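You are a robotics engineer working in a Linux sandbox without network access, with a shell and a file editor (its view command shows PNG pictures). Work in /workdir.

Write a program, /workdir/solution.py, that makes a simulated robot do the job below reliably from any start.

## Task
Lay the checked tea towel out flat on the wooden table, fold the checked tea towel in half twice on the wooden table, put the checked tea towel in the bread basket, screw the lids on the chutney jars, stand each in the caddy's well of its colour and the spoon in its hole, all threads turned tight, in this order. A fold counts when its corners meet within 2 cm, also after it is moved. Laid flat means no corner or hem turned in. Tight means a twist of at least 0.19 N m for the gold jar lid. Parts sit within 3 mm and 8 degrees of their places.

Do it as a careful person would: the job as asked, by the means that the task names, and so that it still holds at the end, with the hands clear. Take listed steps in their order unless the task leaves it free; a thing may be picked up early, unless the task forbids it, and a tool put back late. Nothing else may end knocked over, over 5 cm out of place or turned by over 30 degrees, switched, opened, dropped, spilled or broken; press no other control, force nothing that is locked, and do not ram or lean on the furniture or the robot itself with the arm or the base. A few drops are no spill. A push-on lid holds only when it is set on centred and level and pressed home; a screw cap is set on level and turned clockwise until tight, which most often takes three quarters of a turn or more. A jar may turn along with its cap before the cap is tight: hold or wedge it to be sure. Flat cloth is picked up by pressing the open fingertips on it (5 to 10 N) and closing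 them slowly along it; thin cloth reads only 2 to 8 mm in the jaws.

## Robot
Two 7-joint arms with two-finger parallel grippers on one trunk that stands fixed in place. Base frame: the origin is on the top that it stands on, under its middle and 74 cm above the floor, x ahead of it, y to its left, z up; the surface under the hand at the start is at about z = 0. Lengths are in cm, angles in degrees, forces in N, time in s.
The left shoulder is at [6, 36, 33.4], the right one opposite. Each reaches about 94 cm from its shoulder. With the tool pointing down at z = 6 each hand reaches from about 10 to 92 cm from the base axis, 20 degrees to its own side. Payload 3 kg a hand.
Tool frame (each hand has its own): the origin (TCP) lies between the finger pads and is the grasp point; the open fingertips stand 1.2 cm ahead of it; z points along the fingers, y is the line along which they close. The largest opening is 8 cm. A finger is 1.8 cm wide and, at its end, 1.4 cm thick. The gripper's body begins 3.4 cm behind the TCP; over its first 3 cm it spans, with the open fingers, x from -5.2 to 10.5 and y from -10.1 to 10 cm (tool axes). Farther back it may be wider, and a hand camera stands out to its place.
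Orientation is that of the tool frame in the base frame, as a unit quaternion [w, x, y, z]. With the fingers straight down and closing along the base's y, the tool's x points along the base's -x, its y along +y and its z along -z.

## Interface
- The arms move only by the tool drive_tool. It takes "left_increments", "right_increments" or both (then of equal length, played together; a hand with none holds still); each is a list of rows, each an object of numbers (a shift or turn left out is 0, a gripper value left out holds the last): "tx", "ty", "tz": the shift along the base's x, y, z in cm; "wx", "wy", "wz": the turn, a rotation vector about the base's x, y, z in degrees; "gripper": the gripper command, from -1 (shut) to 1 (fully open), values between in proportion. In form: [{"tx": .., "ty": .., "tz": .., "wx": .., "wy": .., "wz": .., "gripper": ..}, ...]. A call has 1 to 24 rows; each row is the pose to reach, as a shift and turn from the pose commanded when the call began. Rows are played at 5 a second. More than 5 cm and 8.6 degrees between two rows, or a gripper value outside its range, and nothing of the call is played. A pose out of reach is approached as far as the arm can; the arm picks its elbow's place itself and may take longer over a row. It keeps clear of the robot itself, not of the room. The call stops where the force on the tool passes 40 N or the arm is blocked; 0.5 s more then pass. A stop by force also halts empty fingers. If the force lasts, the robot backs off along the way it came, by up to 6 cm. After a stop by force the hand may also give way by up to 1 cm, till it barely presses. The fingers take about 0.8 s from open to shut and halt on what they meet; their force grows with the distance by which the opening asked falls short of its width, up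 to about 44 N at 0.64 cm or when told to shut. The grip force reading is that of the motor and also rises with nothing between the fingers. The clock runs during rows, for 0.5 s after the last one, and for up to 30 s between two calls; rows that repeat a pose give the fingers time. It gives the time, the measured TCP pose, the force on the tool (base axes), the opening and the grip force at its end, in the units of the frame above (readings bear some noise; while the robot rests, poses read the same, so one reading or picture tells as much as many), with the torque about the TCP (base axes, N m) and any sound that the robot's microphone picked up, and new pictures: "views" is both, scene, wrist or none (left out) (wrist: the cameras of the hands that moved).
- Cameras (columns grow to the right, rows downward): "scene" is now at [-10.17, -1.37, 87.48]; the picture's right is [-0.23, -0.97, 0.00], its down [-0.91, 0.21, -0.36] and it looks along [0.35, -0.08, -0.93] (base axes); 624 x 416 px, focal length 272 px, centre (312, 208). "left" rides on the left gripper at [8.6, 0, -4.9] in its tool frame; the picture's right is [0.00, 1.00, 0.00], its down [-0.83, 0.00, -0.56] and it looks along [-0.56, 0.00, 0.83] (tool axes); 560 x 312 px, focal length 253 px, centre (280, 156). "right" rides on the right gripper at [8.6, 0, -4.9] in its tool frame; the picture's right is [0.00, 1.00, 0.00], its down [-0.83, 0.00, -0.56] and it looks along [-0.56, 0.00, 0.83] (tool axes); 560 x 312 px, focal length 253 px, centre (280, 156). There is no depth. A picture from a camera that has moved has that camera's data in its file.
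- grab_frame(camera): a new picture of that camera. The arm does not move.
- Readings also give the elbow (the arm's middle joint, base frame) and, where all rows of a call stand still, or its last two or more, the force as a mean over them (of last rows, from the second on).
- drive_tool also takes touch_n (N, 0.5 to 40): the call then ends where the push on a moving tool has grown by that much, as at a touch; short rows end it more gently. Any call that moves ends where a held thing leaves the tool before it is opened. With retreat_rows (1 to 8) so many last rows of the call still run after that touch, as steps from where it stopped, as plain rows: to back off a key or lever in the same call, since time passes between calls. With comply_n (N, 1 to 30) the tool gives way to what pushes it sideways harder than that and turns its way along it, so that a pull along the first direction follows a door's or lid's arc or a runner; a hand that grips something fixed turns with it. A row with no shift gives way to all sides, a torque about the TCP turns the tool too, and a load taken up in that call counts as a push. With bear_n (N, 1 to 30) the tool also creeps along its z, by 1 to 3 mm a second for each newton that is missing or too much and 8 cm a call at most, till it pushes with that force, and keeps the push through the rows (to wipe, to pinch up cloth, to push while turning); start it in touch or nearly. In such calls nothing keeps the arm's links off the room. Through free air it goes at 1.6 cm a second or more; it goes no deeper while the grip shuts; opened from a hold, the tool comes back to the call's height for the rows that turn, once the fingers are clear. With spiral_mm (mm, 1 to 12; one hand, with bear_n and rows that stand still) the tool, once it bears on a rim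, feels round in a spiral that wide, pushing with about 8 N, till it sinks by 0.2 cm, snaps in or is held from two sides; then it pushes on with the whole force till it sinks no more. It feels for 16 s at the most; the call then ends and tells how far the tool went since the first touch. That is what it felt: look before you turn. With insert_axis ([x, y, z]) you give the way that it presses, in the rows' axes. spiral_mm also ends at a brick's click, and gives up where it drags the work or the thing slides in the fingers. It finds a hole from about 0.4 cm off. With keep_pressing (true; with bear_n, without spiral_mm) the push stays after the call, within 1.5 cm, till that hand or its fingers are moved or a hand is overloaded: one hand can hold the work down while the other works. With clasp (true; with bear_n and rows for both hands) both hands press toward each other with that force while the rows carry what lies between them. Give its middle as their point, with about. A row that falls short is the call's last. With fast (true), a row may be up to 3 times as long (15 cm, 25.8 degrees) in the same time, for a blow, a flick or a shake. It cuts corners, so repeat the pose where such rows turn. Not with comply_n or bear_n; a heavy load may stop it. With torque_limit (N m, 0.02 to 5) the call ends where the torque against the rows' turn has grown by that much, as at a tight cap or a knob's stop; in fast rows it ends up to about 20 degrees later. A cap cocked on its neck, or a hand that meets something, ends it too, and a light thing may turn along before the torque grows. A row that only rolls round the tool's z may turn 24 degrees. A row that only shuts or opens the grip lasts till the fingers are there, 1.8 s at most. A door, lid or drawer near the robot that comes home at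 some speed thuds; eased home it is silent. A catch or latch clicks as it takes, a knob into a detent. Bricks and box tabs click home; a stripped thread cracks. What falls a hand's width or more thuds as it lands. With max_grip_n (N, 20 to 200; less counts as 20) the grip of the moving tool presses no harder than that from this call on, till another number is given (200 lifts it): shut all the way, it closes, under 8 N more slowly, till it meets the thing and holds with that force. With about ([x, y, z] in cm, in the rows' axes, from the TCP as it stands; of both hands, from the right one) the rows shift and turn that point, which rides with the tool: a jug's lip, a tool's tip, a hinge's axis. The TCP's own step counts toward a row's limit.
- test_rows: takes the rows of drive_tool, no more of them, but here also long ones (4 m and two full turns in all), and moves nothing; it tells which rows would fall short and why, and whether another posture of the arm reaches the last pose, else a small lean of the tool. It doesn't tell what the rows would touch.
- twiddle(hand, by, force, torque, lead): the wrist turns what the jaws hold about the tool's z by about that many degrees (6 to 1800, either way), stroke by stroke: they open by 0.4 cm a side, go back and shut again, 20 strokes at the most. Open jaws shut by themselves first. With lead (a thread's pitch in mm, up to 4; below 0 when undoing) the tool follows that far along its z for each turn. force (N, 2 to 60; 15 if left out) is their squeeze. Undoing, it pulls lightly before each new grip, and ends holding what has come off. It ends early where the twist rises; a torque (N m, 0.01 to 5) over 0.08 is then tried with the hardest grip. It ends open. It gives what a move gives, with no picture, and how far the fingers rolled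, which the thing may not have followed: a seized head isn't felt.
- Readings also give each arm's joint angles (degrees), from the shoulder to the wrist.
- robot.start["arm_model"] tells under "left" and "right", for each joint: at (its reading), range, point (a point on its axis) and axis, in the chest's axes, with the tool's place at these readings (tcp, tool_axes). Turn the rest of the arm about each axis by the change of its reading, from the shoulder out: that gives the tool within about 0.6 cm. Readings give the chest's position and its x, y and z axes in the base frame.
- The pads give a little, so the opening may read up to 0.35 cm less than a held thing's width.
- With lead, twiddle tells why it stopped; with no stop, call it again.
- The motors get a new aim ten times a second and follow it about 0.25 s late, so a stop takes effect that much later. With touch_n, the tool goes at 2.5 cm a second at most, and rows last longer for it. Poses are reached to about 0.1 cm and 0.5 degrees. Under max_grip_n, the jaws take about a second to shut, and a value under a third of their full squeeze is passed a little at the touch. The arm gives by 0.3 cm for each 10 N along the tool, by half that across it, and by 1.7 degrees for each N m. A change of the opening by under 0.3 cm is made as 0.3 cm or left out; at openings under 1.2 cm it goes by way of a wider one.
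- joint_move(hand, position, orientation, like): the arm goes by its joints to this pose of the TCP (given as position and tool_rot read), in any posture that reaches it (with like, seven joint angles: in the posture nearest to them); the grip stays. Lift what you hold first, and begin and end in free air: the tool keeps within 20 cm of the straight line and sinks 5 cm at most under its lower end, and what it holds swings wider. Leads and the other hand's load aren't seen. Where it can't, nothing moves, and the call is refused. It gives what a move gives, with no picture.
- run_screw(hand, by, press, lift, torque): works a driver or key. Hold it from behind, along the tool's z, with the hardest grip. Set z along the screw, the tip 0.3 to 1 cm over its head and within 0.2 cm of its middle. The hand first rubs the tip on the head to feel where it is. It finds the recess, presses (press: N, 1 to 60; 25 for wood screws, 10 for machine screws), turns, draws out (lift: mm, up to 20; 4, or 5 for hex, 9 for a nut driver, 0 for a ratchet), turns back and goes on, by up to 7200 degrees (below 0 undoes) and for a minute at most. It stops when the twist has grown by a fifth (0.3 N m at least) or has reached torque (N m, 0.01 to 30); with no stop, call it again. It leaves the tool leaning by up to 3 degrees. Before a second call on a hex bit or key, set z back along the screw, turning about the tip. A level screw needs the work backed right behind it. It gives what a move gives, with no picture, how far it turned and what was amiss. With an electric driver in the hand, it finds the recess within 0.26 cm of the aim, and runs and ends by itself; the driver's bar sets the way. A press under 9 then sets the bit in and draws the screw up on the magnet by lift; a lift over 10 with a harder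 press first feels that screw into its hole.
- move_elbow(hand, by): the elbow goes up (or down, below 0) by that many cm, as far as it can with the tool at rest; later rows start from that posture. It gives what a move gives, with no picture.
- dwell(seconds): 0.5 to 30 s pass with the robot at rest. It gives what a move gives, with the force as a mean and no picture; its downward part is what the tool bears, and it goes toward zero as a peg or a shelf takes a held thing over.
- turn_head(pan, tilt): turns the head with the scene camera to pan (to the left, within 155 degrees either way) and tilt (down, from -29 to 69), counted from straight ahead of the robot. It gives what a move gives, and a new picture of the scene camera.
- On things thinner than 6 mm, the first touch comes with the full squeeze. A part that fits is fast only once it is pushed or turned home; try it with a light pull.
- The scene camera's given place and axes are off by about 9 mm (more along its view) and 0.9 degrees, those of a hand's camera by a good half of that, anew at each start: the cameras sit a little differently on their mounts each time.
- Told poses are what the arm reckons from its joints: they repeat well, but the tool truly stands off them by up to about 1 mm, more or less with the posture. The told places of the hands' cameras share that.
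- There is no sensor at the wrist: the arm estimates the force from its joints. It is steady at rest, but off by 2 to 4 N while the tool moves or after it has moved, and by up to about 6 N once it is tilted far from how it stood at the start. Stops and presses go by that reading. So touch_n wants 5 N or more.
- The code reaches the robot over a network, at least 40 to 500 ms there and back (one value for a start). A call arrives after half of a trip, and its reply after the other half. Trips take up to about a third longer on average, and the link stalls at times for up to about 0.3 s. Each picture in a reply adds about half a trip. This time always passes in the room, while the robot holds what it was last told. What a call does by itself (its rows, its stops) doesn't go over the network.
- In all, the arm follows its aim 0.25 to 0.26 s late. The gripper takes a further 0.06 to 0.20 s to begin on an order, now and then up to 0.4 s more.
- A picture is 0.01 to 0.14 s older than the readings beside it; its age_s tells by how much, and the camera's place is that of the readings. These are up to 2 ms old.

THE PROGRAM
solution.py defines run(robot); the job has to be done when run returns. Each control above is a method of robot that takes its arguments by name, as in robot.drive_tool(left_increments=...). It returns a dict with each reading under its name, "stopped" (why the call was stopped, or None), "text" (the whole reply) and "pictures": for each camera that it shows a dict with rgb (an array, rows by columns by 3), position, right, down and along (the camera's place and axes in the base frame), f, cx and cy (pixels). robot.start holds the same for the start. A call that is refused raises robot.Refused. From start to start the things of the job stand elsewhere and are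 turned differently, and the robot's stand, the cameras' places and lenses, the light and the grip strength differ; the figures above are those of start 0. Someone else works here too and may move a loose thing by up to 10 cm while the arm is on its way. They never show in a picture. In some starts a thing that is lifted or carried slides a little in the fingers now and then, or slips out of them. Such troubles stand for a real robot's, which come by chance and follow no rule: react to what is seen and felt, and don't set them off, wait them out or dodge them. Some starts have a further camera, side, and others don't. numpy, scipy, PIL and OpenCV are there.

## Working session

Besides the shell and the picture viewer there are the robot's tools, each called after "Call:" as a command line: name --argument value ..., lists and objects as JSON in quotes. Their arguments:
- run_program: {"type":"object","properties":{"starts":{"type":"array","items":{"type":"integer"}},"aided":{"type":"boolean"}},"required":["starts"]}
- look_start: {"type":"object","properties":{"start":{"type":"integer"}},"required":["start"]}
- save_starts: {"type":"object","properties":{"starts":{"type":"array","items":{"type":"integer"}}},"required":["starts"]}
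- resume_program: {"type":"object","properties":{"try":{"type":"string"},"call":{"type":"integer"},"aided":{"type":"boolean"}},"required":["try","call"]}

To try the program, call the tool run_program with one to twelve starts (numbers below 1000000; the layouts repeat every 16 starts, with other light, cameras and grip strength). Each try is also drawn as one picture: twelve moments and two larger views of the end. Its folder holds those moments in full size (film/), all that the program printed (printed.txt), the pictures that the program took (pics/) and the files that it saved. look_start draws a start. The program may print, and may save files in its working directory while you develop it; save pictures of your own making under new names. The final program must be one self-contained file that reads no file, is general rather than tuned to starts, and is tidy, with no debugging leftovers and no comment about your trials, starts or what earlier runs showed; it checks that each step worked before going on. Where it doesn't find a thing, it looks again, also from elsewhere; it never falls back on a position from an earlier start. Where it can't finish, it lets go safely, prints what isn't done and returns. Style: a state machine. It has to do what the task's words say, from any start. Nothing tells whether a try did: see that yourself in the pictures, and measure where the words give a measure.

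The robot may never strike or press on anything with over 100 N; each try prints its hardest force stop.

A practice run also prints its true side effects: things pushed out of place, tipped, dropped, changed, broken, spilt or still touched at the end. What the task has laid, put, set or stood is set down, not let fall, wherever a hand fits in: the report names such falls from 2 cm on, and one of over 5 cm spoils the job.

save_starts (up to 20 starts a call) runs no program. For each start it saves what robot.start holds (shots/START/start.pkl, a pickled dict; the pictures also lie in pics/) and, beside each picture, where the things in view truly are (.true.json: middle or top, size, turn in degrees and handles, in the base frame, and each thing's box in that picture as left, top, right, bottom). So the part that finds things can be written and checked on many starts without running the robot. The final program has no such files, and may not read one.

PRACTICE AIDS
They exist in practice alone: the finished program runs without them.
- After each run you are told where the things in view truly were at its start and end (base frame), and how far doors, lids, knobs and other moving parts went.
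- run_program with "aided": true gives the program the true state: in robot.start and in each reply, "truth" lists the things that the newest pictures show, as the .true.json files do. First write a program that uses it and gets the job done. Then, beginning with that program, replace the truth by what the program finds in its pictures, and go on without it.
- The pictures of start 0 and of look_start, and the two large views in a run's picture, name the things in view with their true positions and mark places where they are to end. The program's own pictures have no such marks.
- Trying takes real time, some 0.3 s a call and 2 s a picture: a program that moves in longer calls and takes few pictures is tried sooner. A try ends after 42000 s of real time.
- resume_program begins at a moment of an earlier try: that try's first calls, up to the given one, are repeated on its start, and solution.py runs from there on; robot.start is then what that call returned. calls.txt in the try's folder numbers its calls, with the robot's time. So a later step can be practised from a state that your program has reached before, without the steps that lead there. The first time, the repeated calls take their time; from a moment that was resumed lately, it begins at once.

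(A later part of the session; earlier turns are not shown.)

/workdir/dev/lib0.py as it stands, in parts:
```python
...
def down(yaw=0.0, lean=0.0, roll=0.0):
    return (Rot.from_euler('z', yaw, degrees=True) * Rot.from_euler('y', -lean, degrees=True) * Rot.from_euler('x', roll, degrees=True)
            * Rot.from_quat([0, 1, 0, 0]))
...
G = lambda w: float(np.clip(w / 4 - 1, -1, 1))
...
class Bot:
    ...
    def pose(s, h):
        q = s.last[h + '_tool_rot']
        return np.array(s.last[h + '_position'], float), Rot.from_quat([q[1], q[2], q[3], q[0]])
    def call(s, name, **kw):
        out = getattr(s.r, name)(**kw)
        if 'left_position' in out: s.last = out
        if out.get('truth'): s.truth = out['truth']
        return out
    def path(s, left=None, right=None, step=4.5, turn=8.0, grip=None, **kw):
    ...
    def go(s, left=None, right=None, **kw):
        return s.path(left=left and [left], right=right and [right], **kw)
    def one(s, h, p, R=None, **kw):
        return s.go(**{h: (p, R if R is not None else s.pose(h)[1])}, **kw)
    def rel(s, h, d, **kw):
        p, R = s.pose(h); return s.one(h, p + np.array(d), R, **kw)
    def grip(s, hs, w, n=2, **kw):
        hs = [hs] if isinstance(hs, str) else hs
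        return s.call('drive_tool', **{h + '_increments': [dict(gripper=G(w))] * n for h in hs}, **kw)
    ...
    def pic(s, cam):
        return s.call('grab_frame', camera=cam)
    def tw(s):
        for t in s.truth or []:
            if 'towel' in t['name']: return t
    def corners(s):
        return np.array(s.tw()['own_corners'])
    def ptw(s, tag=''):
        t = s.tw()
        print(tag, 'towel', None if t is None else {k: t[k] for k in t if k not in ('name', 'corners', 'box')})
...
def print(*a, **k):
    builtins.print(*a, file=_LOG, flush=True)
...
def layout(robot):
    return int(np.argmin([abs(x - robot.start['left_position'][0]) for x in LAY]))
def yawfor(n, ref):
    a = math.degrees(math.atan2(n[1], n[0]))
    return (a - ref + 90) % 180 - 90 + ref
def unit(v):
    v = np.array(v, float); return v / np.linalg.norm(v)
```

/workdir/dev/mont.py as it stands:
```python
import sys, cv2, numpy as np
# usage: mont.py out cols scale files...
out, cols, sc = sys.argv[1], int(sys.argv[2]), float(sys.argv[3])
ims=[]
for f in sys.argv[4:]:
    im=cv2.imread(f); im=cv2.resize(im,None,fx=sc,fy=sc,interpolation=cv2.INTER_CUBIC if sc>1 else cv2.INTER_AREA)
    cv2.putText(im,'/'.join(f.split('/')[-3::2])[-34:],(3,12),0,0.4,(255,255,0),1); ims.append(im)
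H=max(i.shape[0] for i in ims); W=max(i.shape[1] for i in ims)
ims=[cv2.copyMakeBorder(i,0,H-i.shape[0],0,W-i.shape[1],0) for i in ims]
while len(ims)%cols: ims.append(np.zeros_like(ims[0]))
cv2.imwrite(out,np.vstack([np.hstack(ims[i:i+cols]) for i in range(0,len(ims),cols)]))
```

View /workdir/pics/m.png

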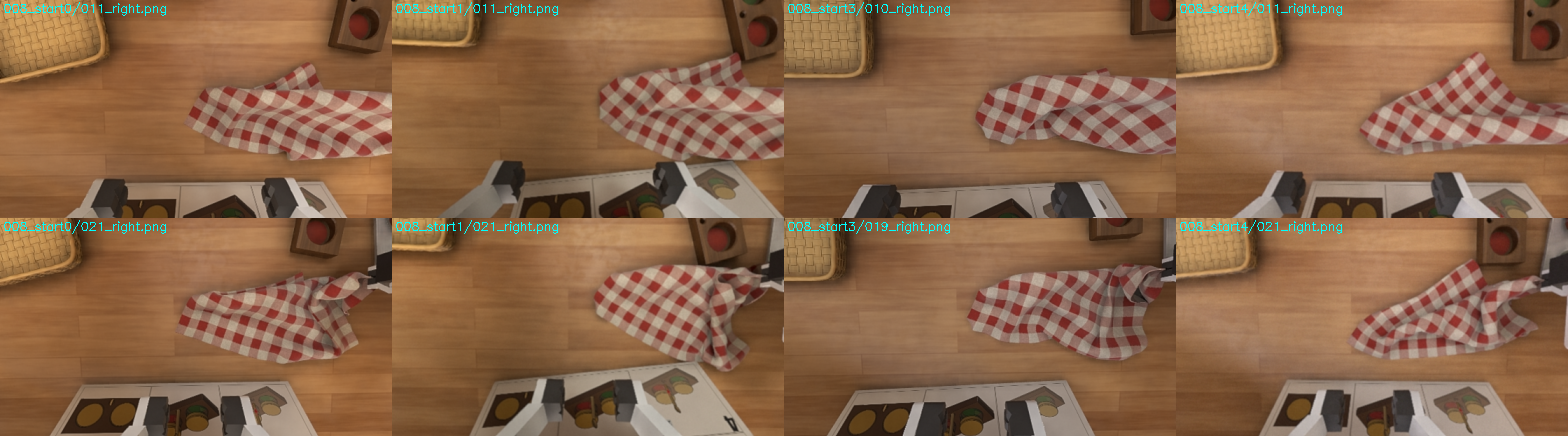

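```bash
cd /workdir; cat runs/008_start3/calls.txt | head -16 | tr '\n' ';'; cat > dev/t5.py <<'E'
def st(b,h,tag):
    L=b.last; print(tag,L['time_s'],L[h+'_position'],L[h+'_ft_force'],L.get(h+'_mean force'),L[h+'_width'],L[h+'_gripper_force'],L['stopped'] and L['stopped'][:80])
def run(robot):
    b=Bot(robot); h='right'
    print(robot.start['text'])
    b.pic('right'); c=b.corners(); t=c[1]; d=unit(np.array(b.tw()['centre'])[:2]-t[:2]); p=t[:2]+2.8*d
    R=down(yawfor(d,90))
    b.one(h,[p[0],p[1],3.3],R,grip=3); st(b,h,'above')
    b.call('dwell',seconds=0.5); st(b,h,'dw')
    b.one(h,[p[0],p[1],1.6],R,step=1); st(b,h,'near')
    b.call('drive_tool',right_increments=[{}]*6,bear_n=8,views='wrist'); st(b,h,'bear')
    for w in (2.4,1.8,1.2,0):
        b.call('drive_tool',right_increments=[dict(gripper=G(w))]*2,bear_n=8,views='wrist'); st(b,h,w)
    b.grip(h,0); st(b,h,'again')
    b.rel(h,[0,0,4],views='wrist'); st(b,h,'up'); b.ptw()
E
cat dev/lib0.py dev/t5.py > solution.py
```

```text
1 1.4 s drive_tool;2 3.3 s drive_tool;3 4.4 s drive_tool;4 5.5 s drive_tool;5 8.8 s drive_tool;6 14.4 s drive_tool;7 16.1 s drive_tool;8 19.1 s drive_tool;9 23.3 s drive_tool;10 24.4 s drive_tool;11 25.5 s drive_tool;12 27.7 s drive_tool;13 32.5 s drive_tool;14 34.0 s drive_tool;15 37.8 s drive_tool;16 40.0 s drive_tool;
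```

Call:
resume_program --try "runs/008_start3" --call 9 --aided true

```text
start 3: the program ran to its end; ended at 37 s after 11 calls; force stops 4, the hardest at 86 N; side effects: naan towel is still touched; picture: runs/009_start3/film.png
truly, at the start (base frame, cm): checked tea towel middle [22.6, -24.2, 1.8], its own corners [[19.6, -16.6, 0.1], [14.1, -22.2, 2.0], [29.0, -35.4, 0.3], [36.9, -20.6, 0.1]], 31% lying open; wooden table top [36.9, -26.2, 0.0], turned -90.0 degrees; wooden caddy middle [20.5, 2.7, 1.2], turned -87.0 degrees; cilantro chutney jar middle [31.0, 18.0, 3.0], turned -86.0 degrees; tomato chutney jar middle [23.2, 17.5, 3.0], turned -86.0 degrees; chutney spoon middle [19.5, 14.1, 6.3], turned -86.0 degrees; gold jar lid middle [15.4, 17.0, 1.1], turned -86.0 degrees; gold jar lid middle [7.7, 16.5, 1.1], turned -86.0 degrees; leaflet middle [65.6, -25.3, 13.3], turned -88.0 degrees; bread basket middle [21.6, -57.3, 2.0], turned -91.0 degrees
truly, at the end (base frame, cm): checked tea towel middle [41.7, -6.8, 3.8], its own corners [[38.9, -4.1, 0.1], [43.3, -27.0, 0.1], [40.9, 4.4, 0.5], [43.4, 9.6, 15.9]], 35% lying open; wooden table top [36.9, -26.2, 0.0], turned -90.0 degrees; wooden caddy middle [20.5, 2.7, 1.2], turned -87.0 degrees; cilantro chutney jar middle [31.0, 18.0, 3.0], turned -86.0 degrees; tomato chutney jar middle [23.2, 17.5, 3.0], turned -86.0 degrees; chutney spoon middle [19.5, 14.1, 6.3], turned -86.0 degrees; gold jar lid middle [15.4, 17.0, 1.1], turned -86.0 degrees; gold jar lid middle [7.7, 16.5, 1.1], turned -86.0 degrees; leaflet middle [65.6, -25.3, 13.3], turned -88.0 degrees; narrow dish middle [19.3, 17.3, 1.3], turned -86.0 degrees; bread basket middle [21.6, -57.3, 2.0],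 turned -91.0 degrees
```

```bash
cd /workdir; tail -n 18 runs/009_start3/log.txt | cut -c1-220; python3 dev/mont.py pics/m.png 3 0.8 $(ls runs/009_start3/pics/*right.png | tail -n 6)
```

```text
right_gripper_force: 0.0
right_joint angles: [9.4, -0.1, 8.5, 157.6, -0.5, 22.6, -76.7]
right_elbow: [13.8, -33.5, 65.0]
right joints allow a turn about the tool's z of: [190.0, -130.0]
chest position: [-0.02, 0.0, 33.39]
chest axes: [[1.0, 0.0, 0.0], [0.0, 1.0, 0.0], [0.0, 0.0, 1.0]]
head pan, tilt: [-12.7, 65.3]
above 24.7 [43.28, -23.99, 3.27] [1.3, 0.6, -1.7] None 3.05 0.0 None
dw 25.9 [43.27, -24.0, 3.27] [1.2, 0.4, -1.9] [1.18, 0.4, -1.96] 3.0 0.0 None
near 26.9 [43.36, -24.04, 1.56] [0.3, -0.2, -0.9] None 3.0 0.0 None
bear 28.6 [43.47, -24.02, 1.38] [-0.7, 0.0, 8.4] [-1.57, -0.81, 6.43] 3.0 0.1 stopped in row 4 (right hand): the force on the tool passed its limit at 86 N (t
2.4 30.5 [43.4, -24.04, 1.49] [2.4, 0.2, -0.2] [-0.46, 0.53, 8.29] 2.3 0.1 stopped in row 2 (right hand): the force on the tool passed its limit at 56 N (t
1.8 32.4 [43.55, -24.02, 1.39] [-0.1, -1.1, 3.6] [-0.89, -0.32, 8.97] 1.68 0.0 stopped in row 2 (right hand): the force on the tool passed its limit at 62 N (t
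1.2 33.7 [43.59, -24.02, 1.4] [1.1, -0.4, 3.5] [-0.88, -1.08, 8.91] 1.09 0.1 None
0 34.8 [43.62, -24.01, 1.39] [-0.2, 0.3, 3.7] None 0.0 32.1 stopped in row 1 (right hand): the force on the tool passed its limit at 49 N (t
again 35.9 [43.63, -24.01, 1.39] [-0.3, 0.3, 3.3] [-0.27, 0.33, 3.36] 0.0 31.8 None
up 36.8 [43.54, -23.96, 5.35] [0.6, 0.2, -0.6] None 0.0 31.4 None
 towel {'centre': [41.7, -6.8, 3.8], 'top_z': 17.5, 'own_corners': [[38.9, -4.1, 0.1], [43.3, -27.0, 0.1], [40.9, 4.4, 0.5], [43.4, 9.6, 15.9]], 'lies_open': 0.34}
```

View /workdir/pics/m.png

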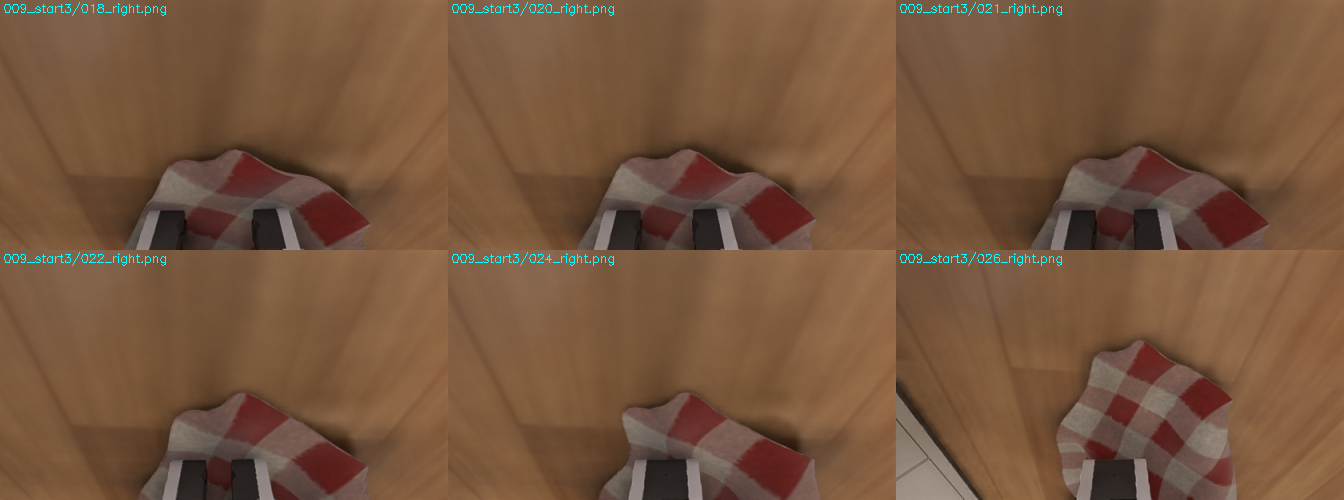

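```bash
cd /workdir; cat > dev/t6.py <<'E'
def st(b,h,tag):
    L=b.last; print('  ',tag,L['time_s'],L[h+'_position'][2],L[h+'_ft_force'][2],L.get(h+'_mean force',[0,0,None])[2],'w',L[h+'_width'],L[h+'_gripper_force'],(L['stopped'] or '')[30:95])
def pinch(b,h,p,R,w,mode):
    b.one(h,[p[0],p[1],3.3],R,grip=w)
    key=h+'_increments'
    if mode[0]=='bear':
        b.one(h,[p[0],p[1],1.7],R,step=1)
        rows=[{}]*5+[dict(gripper=G(x)) for x in np.arange(w-0.5,1.25,-0.5)]+[dict(gripper=-1.)]*2
        b.call('drive_tool',**{key:rows},bear_n=mode[1]); st(b,h,'closed')
    else:
        if mode[0]=='touch':
            b.one(h,[p[0],p[1],0.6],R,step=0.25,touch_n=mode[1]); st(b,h,'touch')
        else:
            b.path(**{h:[([p[0],p[1],1.9],R),([p[0],p[1],1.6],R),([p[0],p[1],1.4],R),([p[0],p[1],mode[1]],R)]},step=1); st(b,h,'pos')
        rows=[dict(gripper=G(x)) for x in np.arange(w-0.5,1.25,-0.5)]+[dict(gripper=-1.)]*2
        b.call('drive_tool',**{key:rows}); st(b,h,'closed')
    b.rel(h,[0,0,3],grip=0); 
    ok=b.last[h+'_width']>0.12 and b.last[h+'_gripper_force']>2
    print('PINCH',h,w,mode,np.round(p,1),'OK' if ok else 'MISS',b.last[h+'_width'],b.last[h+'_gripper_force'])
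    return ok
def run(robot):
    b=Bot(robot); k=layout(robot)
    mode=[('bear',7),('touch',6),('pos',1.15),('pos',0.95)][k%4]; h=['right','left'][k//4%2]
    b.go(left=([38,15,30],down(0)), right=([42,-56,30],down(0)))
    b.one(h,[35,-22,12],down(-45 if h=='left' else 45),grip=3)
    for (p,yaw,w) in [((34.6,-22.8),45,3),((31.5,-22.0),0,3),((33,-24),80,3),((34.6,-22.8),-45,4.5),((31,-22),0,4.5),((33,-24),80,4.5)]:
        if h=='left' and yaw>60: yaw-=180
        R=down(yaw,-12 if (h=='right' and abs(yaw)<50) else 0)
        b.one(h,[p[0],p[1],5],R,grip=w)
        pinch(b,h,p,R,w,mode)
        b.pic(h)
        b.rel(h,[0,0,-2.4]); b.grip(h,w); b.rel(h,[0,0,3])
E
cat dev/lib0.py dev/t6.py > solution.py
```

```text
(no output)
```

Call:
run_program --starts '[0,1,2,3,4,5,6,7]'

```text
start 0: the program ran to its end; ended at 81 s after 56 calls; force stops 4, the hardest at 59 N; side effects: none; picture: runs/010_start0/film.png
truly, at the start (base frame, cm): checked tea towel middle [22.6, -24.2, 1.8], its own corners [[19.6, -16.6, 0.1], [14.1, -22.2, 2.0], [29.0, -35.4, 0.3], [36.9, -20.6, 0.1]], 31% lying open; wooden table top [36.9, -26.2, 0.0], turned -90.0 degrees; wooden caddy middle [22.1, 2.3, 1.2], turned -101.0 degrees; cilantro chutney jar middle [30.8, 18.6, 3.0], turned -85.0 degrees; tomato chutney jar middle [23.0, 18.0, 3.0], turned -85.0 degrees; chutney spoon middle [19.4, 14.4, 6.3], turned -85.0 degrees; gold jar lid middle [15.2, 17.3, 1.1], turned -85.0 degrees; gold jar lid middle [7.4, 16.6, 1.1], turned -85.0 degrees; bread basket middle [20.7, -56.4, 2.0], turned -77.0 degrees; leaflet middle [64.6, -24.0, 13.3], turned -90.0 degrees
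truly, at the end (base frame, cm): checked tea towel middle [22.8, -24.1, 1.8], its own corners [[19.6, -16.6, 0.1], [14.1, -22.2, 2.0], [29.0, -35.4, 0.3], [37.7, -19.1, 0.1]], 32% lying open; wooden table top [36.9, -26.2, 0.0], turned -90.0 degrees; wooden caddy middle [22.1, 2.3, 1.2], turned -101.0 degrees; cilantro chutney jar middle [30.8, 18.6, 3.0], turned -85.0 degrees; tomato chutney jar middle [23.0, 18.0, 3.0], turned -85.0 degrees; chutney spoon middle [19.4, 14.4, 6.3], turned -85.0 degrees; gold jar lid middle [15.2, 17.3, 1.1], turned -85.0 degrees; gold jar lid middle [7.4, 16.6, 1.1], turned -85.0 degrees; leaflet middle [64.6, -24.0, 13.3], turned -90.0 degrees; bread basket middle [20.7, -56.4, 2.0], turned -77.0 degrees; narrow dish middle [19.1, 17.6, 1.3], turned -85.0 degrees

start 1: the program ran to its end; ended at 91 s after 56 calls; force stops 0; side effects: none; picture: runs/010_start1/film.png
truly, at the start (base frame, cm): checked tea towel middle [22.6, -24.2, 1.8], its own corners [[19.6, -16.6, 0.1], [14.1, -22.2, 2.0], [29.0, -35.4, 0.3], [36.9, -20.6, 0.1]], 31% lying open; wooden table top [36.9, -26.2, 0.0], turned -90.0 degrees; wooden caddy middle [23.9, 1.7, 1.2], turned -74.0 degrees; cilantro chutney jar middle [30.9, 18.0, 3.0], turned -93.0 degrees; tomato chutney jar middle [23.2, 18.5, 3.0], turned -93.0 degrees; chutney spoon middle [19.1, 15.5, 6.3], turned -93.0 degrees; gold jar lid middle [15.4, 18.9, 1.1], turned -93.0 degrees; gold jar lid middle [7.6, 19.4, 1.1], turned -93.0 degrees; leaflet middle [63.5, -19.4, 13.3], turned -84.0 degrees; bread basket middle [16.4, -58.5, 2.0], turned -92.0 degrees
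truly, at the end (base frame, cm): checked tea towel middle [22.6, -23.9, 1.7], its own corners [[19.6, -16.6, 0.1], [14.1, -22.2, 2.0], [29.0, -35.4, 0.3], [35.7, -17.8, 0.1]], 32% lying open; wooden table top [36.9, -26.2, 0.0], turned -90.0 degrees; wooden caddy middle [23.9, 1.7, 1.2], turned -74.0 degrees; cilantro chutney jar middle [30.9, 18.0, 3.0], turned -93.0 degrees; tomato chutney jar middle [23.2, 18.5, 3.0], turned -93.0 degrees; chutney spoon middle [19.1, 15.5, 6.3], turned -93.0 degrees; gold jar lid middle [15.4, 18.9, 1.1], turned -93.0 degrees; gold jar lid middle [7.6, 19.4, 1.1], turned -93.0 degrees; leaflet middle [63.5, -19.4, 13.3], turned -84.0 degrees; narrow dish middle [19.3, 18.7, 1.3], turned -93.0 degrees; bread basket middle [16.4, -58.5, 2.0], turned -92.0 degrees

start 2: the program ran to its end; ended at 79 s after 56 calls; force stops 6, the hardest at 92 N; side effects: none; picture: runs/010_start2/film.png
truly, at the start (base frame, cm): checked tea towel middle [22.6, -24.2, 1.8], its own corners [[19.6, -16.6, 0.1], [14.1, -22.2, 2.0], [29.0, -35.4, 0.3], [36.9, -20.6, 0.1]], 31% lying open; wooden table top [36.9, -26.2, 0.0], turned -90.0 degrees; bread basket top [21.6, -57.0, 0.5], turned -86.0 degrees; wooden caddy middle [20.5, 4.9, 1.2], turned -80.0 degrees; cilantro chutney jar middle [31.1, 20.7, 3.0], turned -82.0 degrees; tomato chutney jar middle [23.4, 19.6, 3.0], turned -82.0 degrees; chutney spoon middle [19.9, 15.9, 6.3], turned -82.0 degrees; gold jar lid middle [15.6, 18.5, 1.1], turned -82.0 degrees; gold jar lid middle [7.9, 17.4, 1.1], turned -82.0 degrees; leaflet middle [62.4, -21.5, 13.3], turned -91.0 degrees; bread basket middle [21.6, -57.0, 2.0], turned -86.0 degrees
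truly, at the end (base frame, cm): checked tea towel middle [22.8, -23.8, 1.7], its own corners [[19.6, -16.6, 0.1], [14.1, -22.2, 2.0], [29.0, -35.4, 0.3], [36.2, -17.5, 0.1]], 33% lying open; wooden table top [36.9, -26.2, 0.0], turned -90.0 degrees; bread basket top [21.6, -57.0, 0.5], turned -86.0 degrees; wooden caddy middle [20.5, 4.9, 1.2], turned -80.0 degrees; cilantro chutney jar middle [31.1, 20.7, 3.0], turned -82.0 degrees; tomato chutney jar middle [23.4, 19.6, 3.0], turned -82.0 degrees; chutney spoon middle [19.9, 15.9, 6.3], turned -82.0 degrees; gold jar lid middle [15.6, 18.5, 1.1], turned -82.0 degrees; gold jar lid middle [7.9, 17.4, 1.1], turned -82.0 degrees; leaflet middle [62.4, -21.5, 13.3], turned -91.0 degrees; bread basket middle [21.6, -57.0, 2.0], turned -86.0 degrees; narrow dish middle [19.5, 19.1, 1.3], turned -82.0 degrees; barrel collar middle [29.4, -37.0, -32.3], turned -90.0 degrees; press base middle [40.9, -8.0, -23.1], turned -90.0 degrees; kabob mix portion middle [29.4, -46.5, -32.1], turned -90.0 degrees; white drying tray middle [40.9, -45.0, -31.9], turned -90.0 degrees

start 3: the program ran to its end; ended at 83 s after 56 calls; force stops 6, the hardest at 117 N; side effects: none; picture: runs/010_start3/film.png
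truly, at the start (base frame, cm): checked tea towel middle [22.6, -24.2, 1.8], its own corners [[19.6, -16.6, 0.1], [14.1, -22.2, 2.0], [29.0, -35.4, 0.3], [36.9, -20.6, 0.1]], 31% lying open; wooden table top [36.9, -26.2, 0.0], turned -90.0 degrees; wooden caddy middle [20.5, 2.7, 1.2], turned -87.0 degrees; cilantro chutney jar middle [31.0, 18.0, 3.0], turned -86.0 degrees; tomato chutney jar middle [23.2, 17.5, 3.0], turned -86.0 degrees; chutney spoon middle [19.5, 14.1, 6.3], turned -86.0 degrees; gold jar lid middle [15.4, 17.0, 1.1], turned -86.0 degrees; gold jar lid middle [7.7, 16.5, 1.1], turned -86.0 degrees; leaflet middle [65.6, -25.3, 13.3], turned -88.0 degrees; bread basket middle [21.6, -57.3, 2.0], turned -91.0 degrees
truly, at the end (base frame, cm): checked tea towel middle [23.3, -23.8, 1.7], its own corners [[19.6, -16.6, 0.1], [14.1, -22.2, 2.0], [29.0, -35.6, 0.3], [39.6, -19.4, 0.1]], 34% lying open; wooden table top [36.9, -26.2, 0.0], turned -90.0 degrees; wooden caddy middle [20.5, 2.7, 1.2], turned -87.0 degrees; cilantro chutney jar middle [31.0, 18.0, 3.0], turned -86.0 degrees; tomato chutney jar middle [23.2, 17.5, 3.0], turned -86.0 degrees; chutney spoon middle [19.5, 14.1, 6.3], turned -86.0 degrees; gold jar lid middle [15.4, 17.0, 1.1], turned -86.0 degrees; gold jar lid middle [7.7, 16.5, 1.1], turned -86.0 degrees; leaflet middle [65.6, -25.3, 13.3], turned -88.0 degrees; narrow dish middle [19.3, 17.3, 1.3], turned -86.0 degrees; bread basket middle [21.6, -57.3, 2.0], turned -91.0 degrees

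start 4: the program ran to its end; ended at 95 s after 56 calls; force stops 0; side effects: none; picture: runs/010_start4/film.png
truly, at the start (base frame, cm): checked tea towel middle [22.6, -24.2, 1.8], its own corners [[19.6, -16.6, 0.1], [14.1, -22.2, 2.0], [29.0, -35.4, 0.3], [36.9, -20.6, 0.1]], 31% lying open; wooden table top [36.9, -26.2, 0.0], turned -90.0 degrees; bread basket top [20.5, -56.4, 0.5], turned -84.0 degrees; wooden caddy middle [23.6, 2.9, 1.2], turned -89.0 degrees; cilantro chutney jar middle [30.8, 17.1, 3.0], turned -97.0 degrees; tomato chutney jar middle [23.0, 18.1, 3.0], turned -97.0 degrees; chutney spoon middle [18.8, 15.4, 6.3], turned -97.0 degrees; gold jar lid middle [15.3, 19.1, 1.1], turned -97.0 degrees; gold jar lid middle [7.6, 20.1, 1.1], turned -97.0 degrees; leaflet middle [64.7, -18.5, 13.3], turned -90.0 degrees; bread basket middle [20.5, -56.4, 2.0], turned -84.0 degrees
truly, at the end (base frame, cm): checked tea towel middle [23.5, -23.9, 1.6], its own corners [[19.6, -16.6, 0.1], [14.1, -22.2, 2.0], [29.0, -35.5, 0.2], [40.4, -21.3, 0.1]], 35% lying open; wooden table top [36.9, -26.2, 0.0], turned -90.0 degrees; bread basket top [20.5, -56.4, 0.5], turned -84.0 degrees; wooden caddy middle [23.6, 2.9, 1.2], turned -89.0 degrees; cilantro chutney jar middle [30.8, 17.1, 3.0], turned -97.0 degrees; tomato chutney jar middle [23.0, 18.1, 3.0], turned -97.0 degrees; chutney spoon middle [18.8, 15.4, 6.3], turned -97.0 degrees; gold jar lid middle [15.3, 19.1, 1.1], turned -97.0 degrees; gold jar lid middle [7.6, 20.1, 1.1], turned -97.0 degrees; leaflet middle [64.7, -18.5, 13.3], turned -90.0 degrees; bread basket middle [20.5, -56.4, 2.0], turned -84.0 degrees; narrow dish middle [19.2, 18.6, 1.3], turned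 -97.0 degrees

start 5: the program ran to its end; ended at 120 s after 56 calls; force stops 0; side effects: none; picture: runs/010_start5/film.png
truly, at the start (base frame, cm): checked tea towel middle [22.6, -24.2, 1.8], its own corners [[19.6, -16.6, 0.1], [14.1, -22.2, 2.0], [29.0, -35.4, 0.3], [36.9, -20.6, 0.1]], 31% lying open; wooden table top [36.9, -26.2, 0.0], turned -90.0 degrees; wooden caddy middle [19.7, 2.0, 1.2], turned -118.0 degrees; cilantro chutney jar middle [31.1, 17.5, 3.0], turned -90.0 degrees; tomato chutney jar middle [23.3, 17.5, 3.0], turned -90.0 degrees; chutney spoon middle [19.4, 14.3, 6.3], turned -90.0 degrees; gold jar lid middle [15.5, 17.5, 1.1], turned -90.0 degrees; gold jar lid middle [7.7, 17.5, 1.1], turned -90.0 degrees; leaflet middle [63.0, -19.5, 13.3], turned -85.0 degrees; bread basket middle [17.9, -57.8, 2.0], turned -83.0 degrees
truly, at the end (base frame, cm): checked tea towel middle [22.6, -23.9, 1.7], its own corners [[19.6, -16.6, 0.1], [14.1, -22.2, 2.0], [29.0, -35.4, 0.3], [35.3, -17.3, 0.1]], 32% lying open; wooden table top [36.9, -26.2, 0.0], turned -90.0 degrees; wooden caddy middle [19.7, 2.0, 1.2], turned -118.0 degrees; cilantro chutney jar middle [31.1, 17.5, 3.0], turned -90.0 degrees; tomato chutney jar middle [23.3, 17.5, 3.0], turned -90.0 degrees; chutney spoon middle [19.4, 14.3, 6.3], turned -90.0 degrees; gold jar lid middle [15.5, 17.5, 1.1], turned -90.0 degrees; gold jar lid middle [7.7, 17.5, 1.1], turned -90.0 degrees; leaflet middle [63.0, -19.5, 13.3], turned -85.0 degrees; bread basket middle [17.9, -57.8, 2.0], turned -83.0 degrees; narrow dish middle [19.4, 17.5, 1.3], turned -90.0 degrees

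start 6: the program ran to its end; ended at 81 s after 56 calls; force stops 0; side effects: none; picture: runs/010_start6/film.png
truly, at the start (base frame, cm): checked tea towel middle [22.6, -24.2, 1.8], its own corners [[19.6, -16.6, 0.1], [14.1, -22.2, 2.0], [29.0, -35.4, 0.3], [36.9, -20.6, 0.1]], 31% lying open; wooden table top [36.9, -26.2, 0.0], turned -90.0 degrees; bread basket top [22.2, -57.5, 0.5], turned -87.0 degrees; wooden caddy middle [20.6, 4.2, 1.2], turned -80.0 degrees; cilantro chutney jar middle [31.3, 18.7, 3.0], turned -92.0 degrees; tomato chutney jar middle [23.5, 18.9, 3.0], turned -92.0 degrees; chutney spoon middle [19.5, 15.8, 6.3], turned -92.0 degrees; gold jar lid middle [15.7, 19.1, 1.1], turned -92.0 degrees; gold jar lid middle [7.9, 19.3, 1.1], turned -92.0 degrees; leaflet middle [63.0, -21.8, 13.3], turned -87.0 degrees; bread basket middle [22.2, -57.5, 2.0], turned -87.0 degrees
truly, at the end (base frame, cm): checked tea towel middle [23.4, -23.7, 1.6], its own corners [[19.6, -16.6, 0.1], [14.1, -22.2, 2.0], [29.1, -35.5, 0.3], [38.8, -17.8, 0.1]], 35% lying open; wooden table top [36.9, -26.2, 0.0], turned -90.0 degrees; bread basket top [22.2, -57.5, 0.5], turned -87.0 degrees; wooden caddy middle [20.6, 4.2, 1.2], turned -80.0 degrees; cilantro chutney jar middle [31.3, 18.7, 3.0], turned -92.0 degrees; tomato chutney jar middle [23.5, 18.9, 3.0], turned -92.0 degrees; chutney spoon middle [19.5, 15.8, 6.3], turned -92.0 degrees; gold jar lid middle [15.7, 19.1, 1.1], turned -92.0 degrees; gold jar lid middle [7.9, 19.3, 1.1], turned -92.0 degrees; leaflet middle [63.0, -21.8, 13.3], turned -87.0 degrees; bread basket middle [22.2, -57.5, 2.0], turned -87.0 degrees

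start 7: the program ran to its end; ended at 79 s after 56 calls; force stops 0; side effects: none; picture: runs/010_start7/film.png
truly, at the start (base frame, cm): checked tea towel middle [22.6, -24.2, 1.8], its own corners [[19.6, -16.6, 0.1], [14.1, -22.2, 2.0], [29.0, -35.4, 0.3], [36.9, -20.6, 0.1]], 31% lying open; wooden table top [36.9, -26.2, 0.0], turned -90.0 degrees; bread basket top [18.5, -58.3, 0.5], turned -86.0 degrees; wooden caddy middle [18.1, 4.0, 1.2], turned -104.0 degrees; cilantro chutney jar middle [30.9, 20.2, 3.0], turned -84.0 degrees; tomato chutney jar middle [23.2, 19.4, 3.0], turned -84.0 degrees; chutney spoon middle [19.6, 15.8, 6.3], turned -84.0 degrees; gold jar lid middle [15.4, 18.5, 1.1], turned -84.0 degrees; gold jar lid middle [7.7, 17.6, 1.1], turned -84.0 degrees; leaflet middle [64.2, -19.4, 13.3], turned -94.0 degrees; bread basket middle [18.5, -58.3, 2.0], turned -86.0 degrees
truly, at the end (base frame, cm): checked tea towel middle [23.3, -23.8, 1.7], its own corners [[19.6, -16.6, 0.1], [14.1, -22.2, 2.0], [29.0, -35.4, 0.3], [38.4, -18.2, 0.1]], 34% lying open; wooden table top [36.9, -26.2, 0.0], turned -90.0 degrees; bread basket top [18.5, -58.3, 0.5], turned -86.0 degrees; wooden caddy middle [18.1, 4.0, 1.2], turned -104.0 degrees; cilantro chutney jar middle [30.9, 20.2, 3.0], turned -84.0 degrees; tomato chutney jar middle [23.2, 19.4, 3.0], turned -84.0 degrees; chutney spoon middle [19.6, 15.8, 6.3], turned -84.0 degrees; gold jar lid middle [15.4, 18.5, 1.1], turned -84.0 degrees; gold jar lid middle [7.7, 17.6, 1.1], turned -84.0 degrees; leaflet middle [64.2, -19.4, 13.3], turned -94.0 degrees; bread basket middle [18.5, -58.3, 2.0], turned -86.0 degrees
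```

```bash
cd /workdir; for s in 0 1 2 3 4 5 6 7; do echo == $s $(grep PINCH runs/010_start$s/log.txt | head -1 | cut -d'[' -f1) $(grep PINCH runs/010_start$s/log.txt | sed 's/.*\] //' | tr '\n' '|'); done; for s in 0 1 3 5 7; do echo == $s; grep -v PINCH runs/010_start$s/log.txt | grep -v STOP | head -7 | cut -c1-110; done
```

```text
== 0 PINCH right 3 ('bear', 7) MISS 0.0 31.4|MISS 0.0 34.0|MISS 0.0 34.0|MISS 0.0 27.0|MISS 0.0 33.8|OK 0.22 43.9|
== 1 PINCH right 3 ('touch', 6) MISS 0.0 27.3|MISS 0.0 27.7|MISS 0.0 27.1|OK 0.23 34.6|OK 0.21 34.9|MISS 0.0 27.4|
== 2 PINCH right 3 ('pos', 1.15) MISS 0.0 35.2|MISS 0.0 35.2|MISS 0.0 34.2|OK 0.2 45.0|OK 0.21 45.2|MISS 0.0 34.5|
== 3 PINCH right 3 ('pos', 0.95) MISS 0.0 23.8|MISS 0.0 32.0|MISS 0.0 31.4|OK 0.22 40.9|OK 0.22 41.0|OK 0.2 40.7|
== 4 PINCH left 3 ('bear', 7) MISS 0.0 30.4|MISS 0.0 30.7|OK 0.17 39.0|OK 0.24 39.2|OK 0.22 39.3|OK 0.15 38.4|
== 5 PINCH left 3 ('touch', 6) MISS 0.0 32.9|MISS 0.0 27.9|MISS 0.0 33.6|OK 0.28 7.1|OK 0.22 42.7|MISS 0.0 25.7|
== 6 PINCH left 3 ('pos', 1.15) MISS 0.0 30.1|MISS 0.0 30.5|MISS 0.0 30.3|OK 0.22 38.6|OK 0.2 38.5|OK 0.21 39.2|
== 7 PINCH left 3 ('pos', 0.95) MISS 0.0 30.5|MISS 0.0 28.3|MISS 0.0 25.7|OK 0.24 39.0|OK 0.2 39.5|OK 0.2 39.1|
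== 0
   closed 10.2 1.58 2.8 6.29 w 2.21 0.0  the force on the tool passed its limit at 51 N (the readings are
   closed 21.5 1.6 -0.3 7.29 w 3.01 0.4  the force on the tool passed its limit at 54 N (the readings are
   closed 35.4 1.4 17.4 6.37 w 0.0 33.8 
   closed 48.3 1.55 1.5 4.64 w 4.51 0.0  the force on the tool passed its limit at 48 N (the readings are
   closed 61.1 1.56 4.8 6.98 w 2.98 0.0  the force on the tool passed its limit at 59 N (the readings are
   closed 75.6 1.39 5.8 6.28 w 0.22 43.9 
== 1
   touch 9.5 1.62 1.9 None w 3.01 0.0  the force on the tool changed by as much as was asked; the comma
   closed 17.3 1.58 3.2 2.97 w 0.0 27.0 
   touch 26.5 1.57 2.3 None w 3.0 0.0  the force on the tool changed by as much as was asked; the comma
   closed 28.8 1.59 1.6 1.85 w 0.0 27.2 
   touch 39.1 1.42 3.1 None w 3.0 0.0 : the force on the tool changed by as much as was asked; the comm
   closed 41.9 1.41 4.8 3.2 w 0.0 27.7 
   touch 53.8 1.58 0.6 None w 4.5 0.1  the force on the tool changed by as much as was asked; the comma
== 3
   pos 8.2 1.62 0.8 None w 2.97 0.0  the force on the tool passed its limit at 60 N (the readings are
   closed 11.1 1.57 0.3 1.87 w 0.0 25.1 
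   pos 20.1 1.64 0.0 None w 3.0 0.1  the force on the tool passed its limit at 91 N (the readings are
   closed 22.8 1.56 -0.7 -0.54 w 0.0 31.7 
   pos 32.6 1.39 14.1 None w 2.97 0.1 
   closed 33.9 1.36 3.8 33.35 w 2.41 0.0  the force on the tool passed its limit at 74 N (the readings are
   pos 45.7 1.65 0.0 None w 4.51 0.1  the force on the tool passed its limit at 59 N (the readings are
== 5
   touch 12.6 1.46 -0.2 None w 3.01 0.1  the force on the tool changed by as much as was asked; the comma
   closed 24.6 1.46 -0.4 -0.48 w 0.0 33.8 
   touch 33.7 1.44 -0.7 None w 3.01 0.0 the force on the tool changed by as much as was asked; the comman
   closed 36.3 1.44 2.0 0.59 w 0.0 27.4 
   touch 46.8 1.48 1.2 None w 3.01 0.0 the force on the tool changed by as much as was asked; the comman
   closed 49.0 1.5 -0.4 -0.02 w 0.0 32.9 
   touch 58.3 1.46 0.3 None w 4.5 0.0  the force on the tool changed by as much as was asked; the comma
== 7
   pos 12.7 1.41 5.8 None w 2.96 0.1 
   closed 15.5 1.4 8.2 7.19 w 0.0 30.3 
   pos 23.6 1.4 9.8 None w 3.03 1.1 
   closed 25.8 1.4 8.5 8.66 w 0.0 28.6 
   pos 35.6 1.41 7.1 None w 2.99 0.0 
   closed 38.3 1.38 6.9 7.25 w 0.0 25.2 
   pos 46.9 1.39 6.6 None w 4.51 0.1 
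```

```bash
cd /workdir
cat > dev/t7.py <<'E'
def st(b,h,tag):
    L=b.last; print('  ',tag,L['time_s'],L[h+'_position'][2],L[h+'_ft_force'][2],L.get(h+'_mean force',[0,0,None])[2],'w',L[h+'_width'],L[h+'_gripper_force'],(L['stopped'] or '')[55:85])
def run(robot):
    b=Bot(robot); k=layout(robot)
    b.go(left=([42,25,30],down(0)), right=([42,-56,30],down(0)))
    for h,p in [('right',(42,-52)),('right',(46,-8)),('left',(42,36)),('left',(60,25))]:
        b.one(h,[p[0],p[1],15],down(0),grip=4.5)
        for v in (0.5,1,1.5,2.5):
            b.one(h,[p[0],p[1],2.0],down(0),step=3); z0=b.pose(h)[0][2]
            n=math.ceil((z0-1.0)/(v*0.2))
            b.call('drive_tool',**{h+'_increments':[dict(tz=(1.0-z0)*(i+1)/n) for i in range(n)]+[dict(tz=1.0-z0)]*2}); st(b,h,f'{h} {p} v{v}')
            if v==0.5:
                b.call('drive_tool',**{h+'_increments':[dict(gripper=G(x)) for x in (4,3.5,3,2.5,2,1.5,0)]}); st(b,h,'close')
                b.rel(h,[0,0,1.5]); b.grip(h,4.5)
        b.one(h,[p[0],p[1],25],down(0))
        if p==(46,-8): b.one(h,[42,-56,30])
E
cat dev/lib0.py dev/t7.py > solution.py
```

```text
(no output)
```

Call:
run_program --starts '[3,0]' --aided true

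```text
start 3: the program ran to its end; ended at 97 s after 54 calls; force stops 1, the hardest at 40 N; side effects: none; picture: runs/011_start3/film.png
truly, at the start (base frame, cm): checked tea towel middle [22.6, -24.2, 1.8], its own corners [[19.6, -16.6, 0.1], [14.1, -22.2, 2.0], [29.0, -35.4, 0.3], [36.9, -20.6, 0.1]], 31% lying open; wooden table top [36.9, -26.2, 0.0], turned -90.0 degrees; wooden caddy middle [20.5, 2.7, 1.2], turned -87.0 degrees; cilantro chutney jar middle [31.0, 18.0, 3.0], turned -86.0 degrees; tomato chutney jar middle [23.2, 17.5, 3.0], turned -86.0 degrees; chutney spoon middle [19.5, 14.1, 6.3], turned -86.0 degrees; gold jar lid middle [15.4, 17.0, 1.1], turned -86.0 degrees; gold jar lid middle [7.7, 16.5, 1.1], turned -86.0 degrees; leaflet middle [65.6, -25.3, 13.3], turned -88.0 degrees; bread basket middle [21.6, -57.3, 2.0], turned -91.0 degrees
truly, at the end (base frame, cm): checked tea towel middle [22.6, -24.2, 1.8], its own corners [[19.6, -16.6, 0.1], [14.1, -22.2, 2.0], [29.0, -35.4, 0.3], [36.9, -20.6, 0.1]], 31% lying open; wooden table top [36.9, -26.2, 0.0], turned -90.0 degrees; wooden caddy middle [20.5, 2.7, 1.2], turned -87.0 degrees; cilantro chutney jar middle [31.0, 18.0, 3.0], turned -86.0 degrees; tomato chutney jar middle [23.2, 17.5, 3.0], turned -86.0 degrees; chutney spoon middle [19.5, 14.1, 6.3], turned -86.0 degrees; gold jar lid middle [15.4, 17.0, 1.1], turned -86.0 degrees; gold jar lid middle [7.7, 16.5, 1.1], turned -86.0 degrees; bread basket middle [21.6, -57.3, 2.0], turned -91.0 degrees; leaflet middle [65.6, -25.3, 13.3], turned -88.0 degrees

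start 0: the program ran to its end; ended at 105 s after 54 calls; force stops 5, the hardest at 47 N; side effects: none; picture: runs/011_start0/film.png
truly, at the start (base frame, cm): checked tea towel middle [22.6, -24.2, 1.8], its own corners [[19.6, -16.6, 0.1], [14.1, -22.2, 2.0], [29.0, -35.4, 0.3], [36.9, -20.6, 0.1]], 31% lying open; wooden table top [36.9, -26.2, 0.0], turned -90.0 degrees; wooden caddy middle [22.1, 2.3, 1.2], turned -101.0 degrees; cilantro chutney jar middle [30.8, 18.6, 3.0], turned -85.0 degrees; tomato chutney jar middle [23.0, 18.0, 3.0], turned -85.0 degrees; chutney spoon middle [19.4, 14.4, 6.3], turned -85.0 degrees; gold jar lid middle [15.2, 17.3, 1.1], turned -85.0 degrees; gold jar lid middle [7.4, 16.6, 1.1], turned -85.0 degrees; bread basket middle [20.7, -56.4, 2.0], turned -77.0 degrees; leaflet middle [64.6, -24.0, 13.3], turned -90.0 degrees
truly, at the end (base frame, cm): checked tea towel middle [22.6, -24.2, 1.8], its own corners [[19.6, -16.6, 0.1], [14.1, -22.2, 2.0], [29.0, -35.4, 0.3], [36.9, -20.6, 0.1]], 31% lying open; wooden table top [36.9, -26.2, 0.0], turned -90.0 degrees; wooden caddy middle [22.1, 2.3, 1.2], turned -101.0 degrees; cilantro chutney jar middle [30.8, 18.6, 3.0], turned -85.0 degrees; tomato chutney jar middle [23.0, 18.0, 3.0], turned -85.0 degrees; chutney spoon middle [19.4, 14.4, 6.3], turned -85.0 degrees; gold jar lid middle [15.2, 17.3, 1.1], turned -85.0 degrees; gold jar lid middle [7.4, 16.6, 1.1], turned -85.0 degrees; bread basket middle [20.7, -56.4, 2.0], turned -77.0 degrees; leaflet middle [64.6, -24.0, 13.3], turned -90.0 degrees
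```

```bash
cd /workdir; paste <(cut -c1-90 runs/011_start3/log.txt) <(cut -c1-100 runs/011_start0/log.txt | sed 's/.*) v/v/') | column -t -s$'\t'
```

```text
bash: column: command not found
```

```bash
cd /workdir; cat runs/011_start3/log.txt | cut -c1-100; echo; cat runs/011_start0/log.txt | cut -c1-100
```

```text
   right (42, -52) v0.5 9.1 1.23 5.4 4.93 w 4.48 0.1 
   close 12.3 1.23 5.5 4.79 w 0.0 31.3 
   right (42, -52) v1 18.0 1.22 4.5 4.29 w 4.48 0.0 
   right (42, -52) v1.5 20.6 1.23 5.6 6.62 w 4.48 0.0 
   right (42, -52) v2.5 22.7 1.25 -1.1 None w 4.48 0.1 ssed its limit at 40 N (the re
   right (46, -8) v0.5 33.7 1.22 3.8 3.83 w 4.48 0.1 
   close 36.6 1.22 6.6 5.95 w 0.0 31.5 
   right (46, -8) v1 41.9 1.22 4.8 4.86 w 4.45 0.1 
   right (46, -8) v1.5 44.5 1.22 5.0 4.73 w 4.45 0.0 
   right (46, -8) v2.5 46.9 1.23 4.3 4.66 w 4.48 0.2 
   left (42, 36) v0.5 58.9 1.25 6.3 6.31 w 4.48 0.0 
   close 61.7 1.25 6.4 6.68 w 0.0 28.5 
   left (42, 36) v1 67.2 1.26 5.2 4.89 w 4.45 0.0 
   left (42, 36) v1.5 69.8 1.25 5.6 5.68 w 4.45 0.1 
   left (42, 36) v2.5 72.3 1.26 6.4 6.45 w 4.45 0.5 
   left (60, 25) v0.5 81.2 1.24 3.6 3.55 w 4.45 0.0 
   close 83.7 1.25 4.4 4.03 w 0.0 31.3 
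   left (60, 25) v1 89.4 1.23 4.0 3.96 w 4.45 0.0 
   left (60, 25) v1.5 92.0 1.23 4.4 4.15 w 4.45 0.1 
   left (60, 25) v2.5 94.3 1.23 3.2 3.02 w 4.45 0.1 

   right (42, -52) v0.5 9.8 1.26 6.3 7.53 w 4.48 0.1 
   close 12.7 1.29 0.5 7.43 w 0.74 0.2 ssed its limit at 43 N (the re
   right (42, -52) v1 18.7 1.25 9.0 7.89 w 4.51 0.0 
   right (42, -52) v1.5 21.5 1.25 6.1 6.21 w 4.54 0.0 
   right (42, -52) v2.5 24.1 1.25 8.9 8.85 w 4.54 0.0 
   right (46, -8) v0.5 35.0 1.24 6.8 6.79 w 4.51 0.1 
   close 38.5 1.24 0.6 6.05 w 0.54 0.1 ssed its limit at 40 N (the re
   right (46, -8) v1 45.2 1.24 5.6 5.67 w 4.54 0.1 
   right (46, -8) v1.5 48.0 1.23 6.6 6.4 w 4.54 0.0 
   right (46, -8) v2.5 50.6 1.25 6.3 6.29 w 4.54 0.0 
   left (42, 36) v0.5 64.2 1.26 7.1 7.14 w 4.51 0.1 
   close 66.8 1.26 3.1 7.31 w 0.0 0.0 sed its limit at 47 N (the rea
   left (42, 36) v1 72.5 1.27 1.1 None w 4.45 0.0 sed its limit at 40 N (the rea
   left (42, 36) v1.5 75.5 1.22 7.2 7.75 w 4.45 0.0 
   left (42, 36) v2.5 77.9 1.25 0.2 None w 4.45 0.1 sed its limit at 44 N (the rea
   left (60, 25) v0.5 87.3 1.27 5.8 5.79 w 4.45 0.1 
   close 90.1 1.27 6.4 5.7 w 0.0 33.5 
   left (60, 25) v1 96.3 1.28 8.1 8.23 w 4.54 0.0 
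   left (60, 25) v1.5 99.1 1.25 4.2 5.06 w 4.54 0.1 
   left (60, 25) v2.5 101.7 1.26 6.4 6.24 w 4.54 0.1 
```

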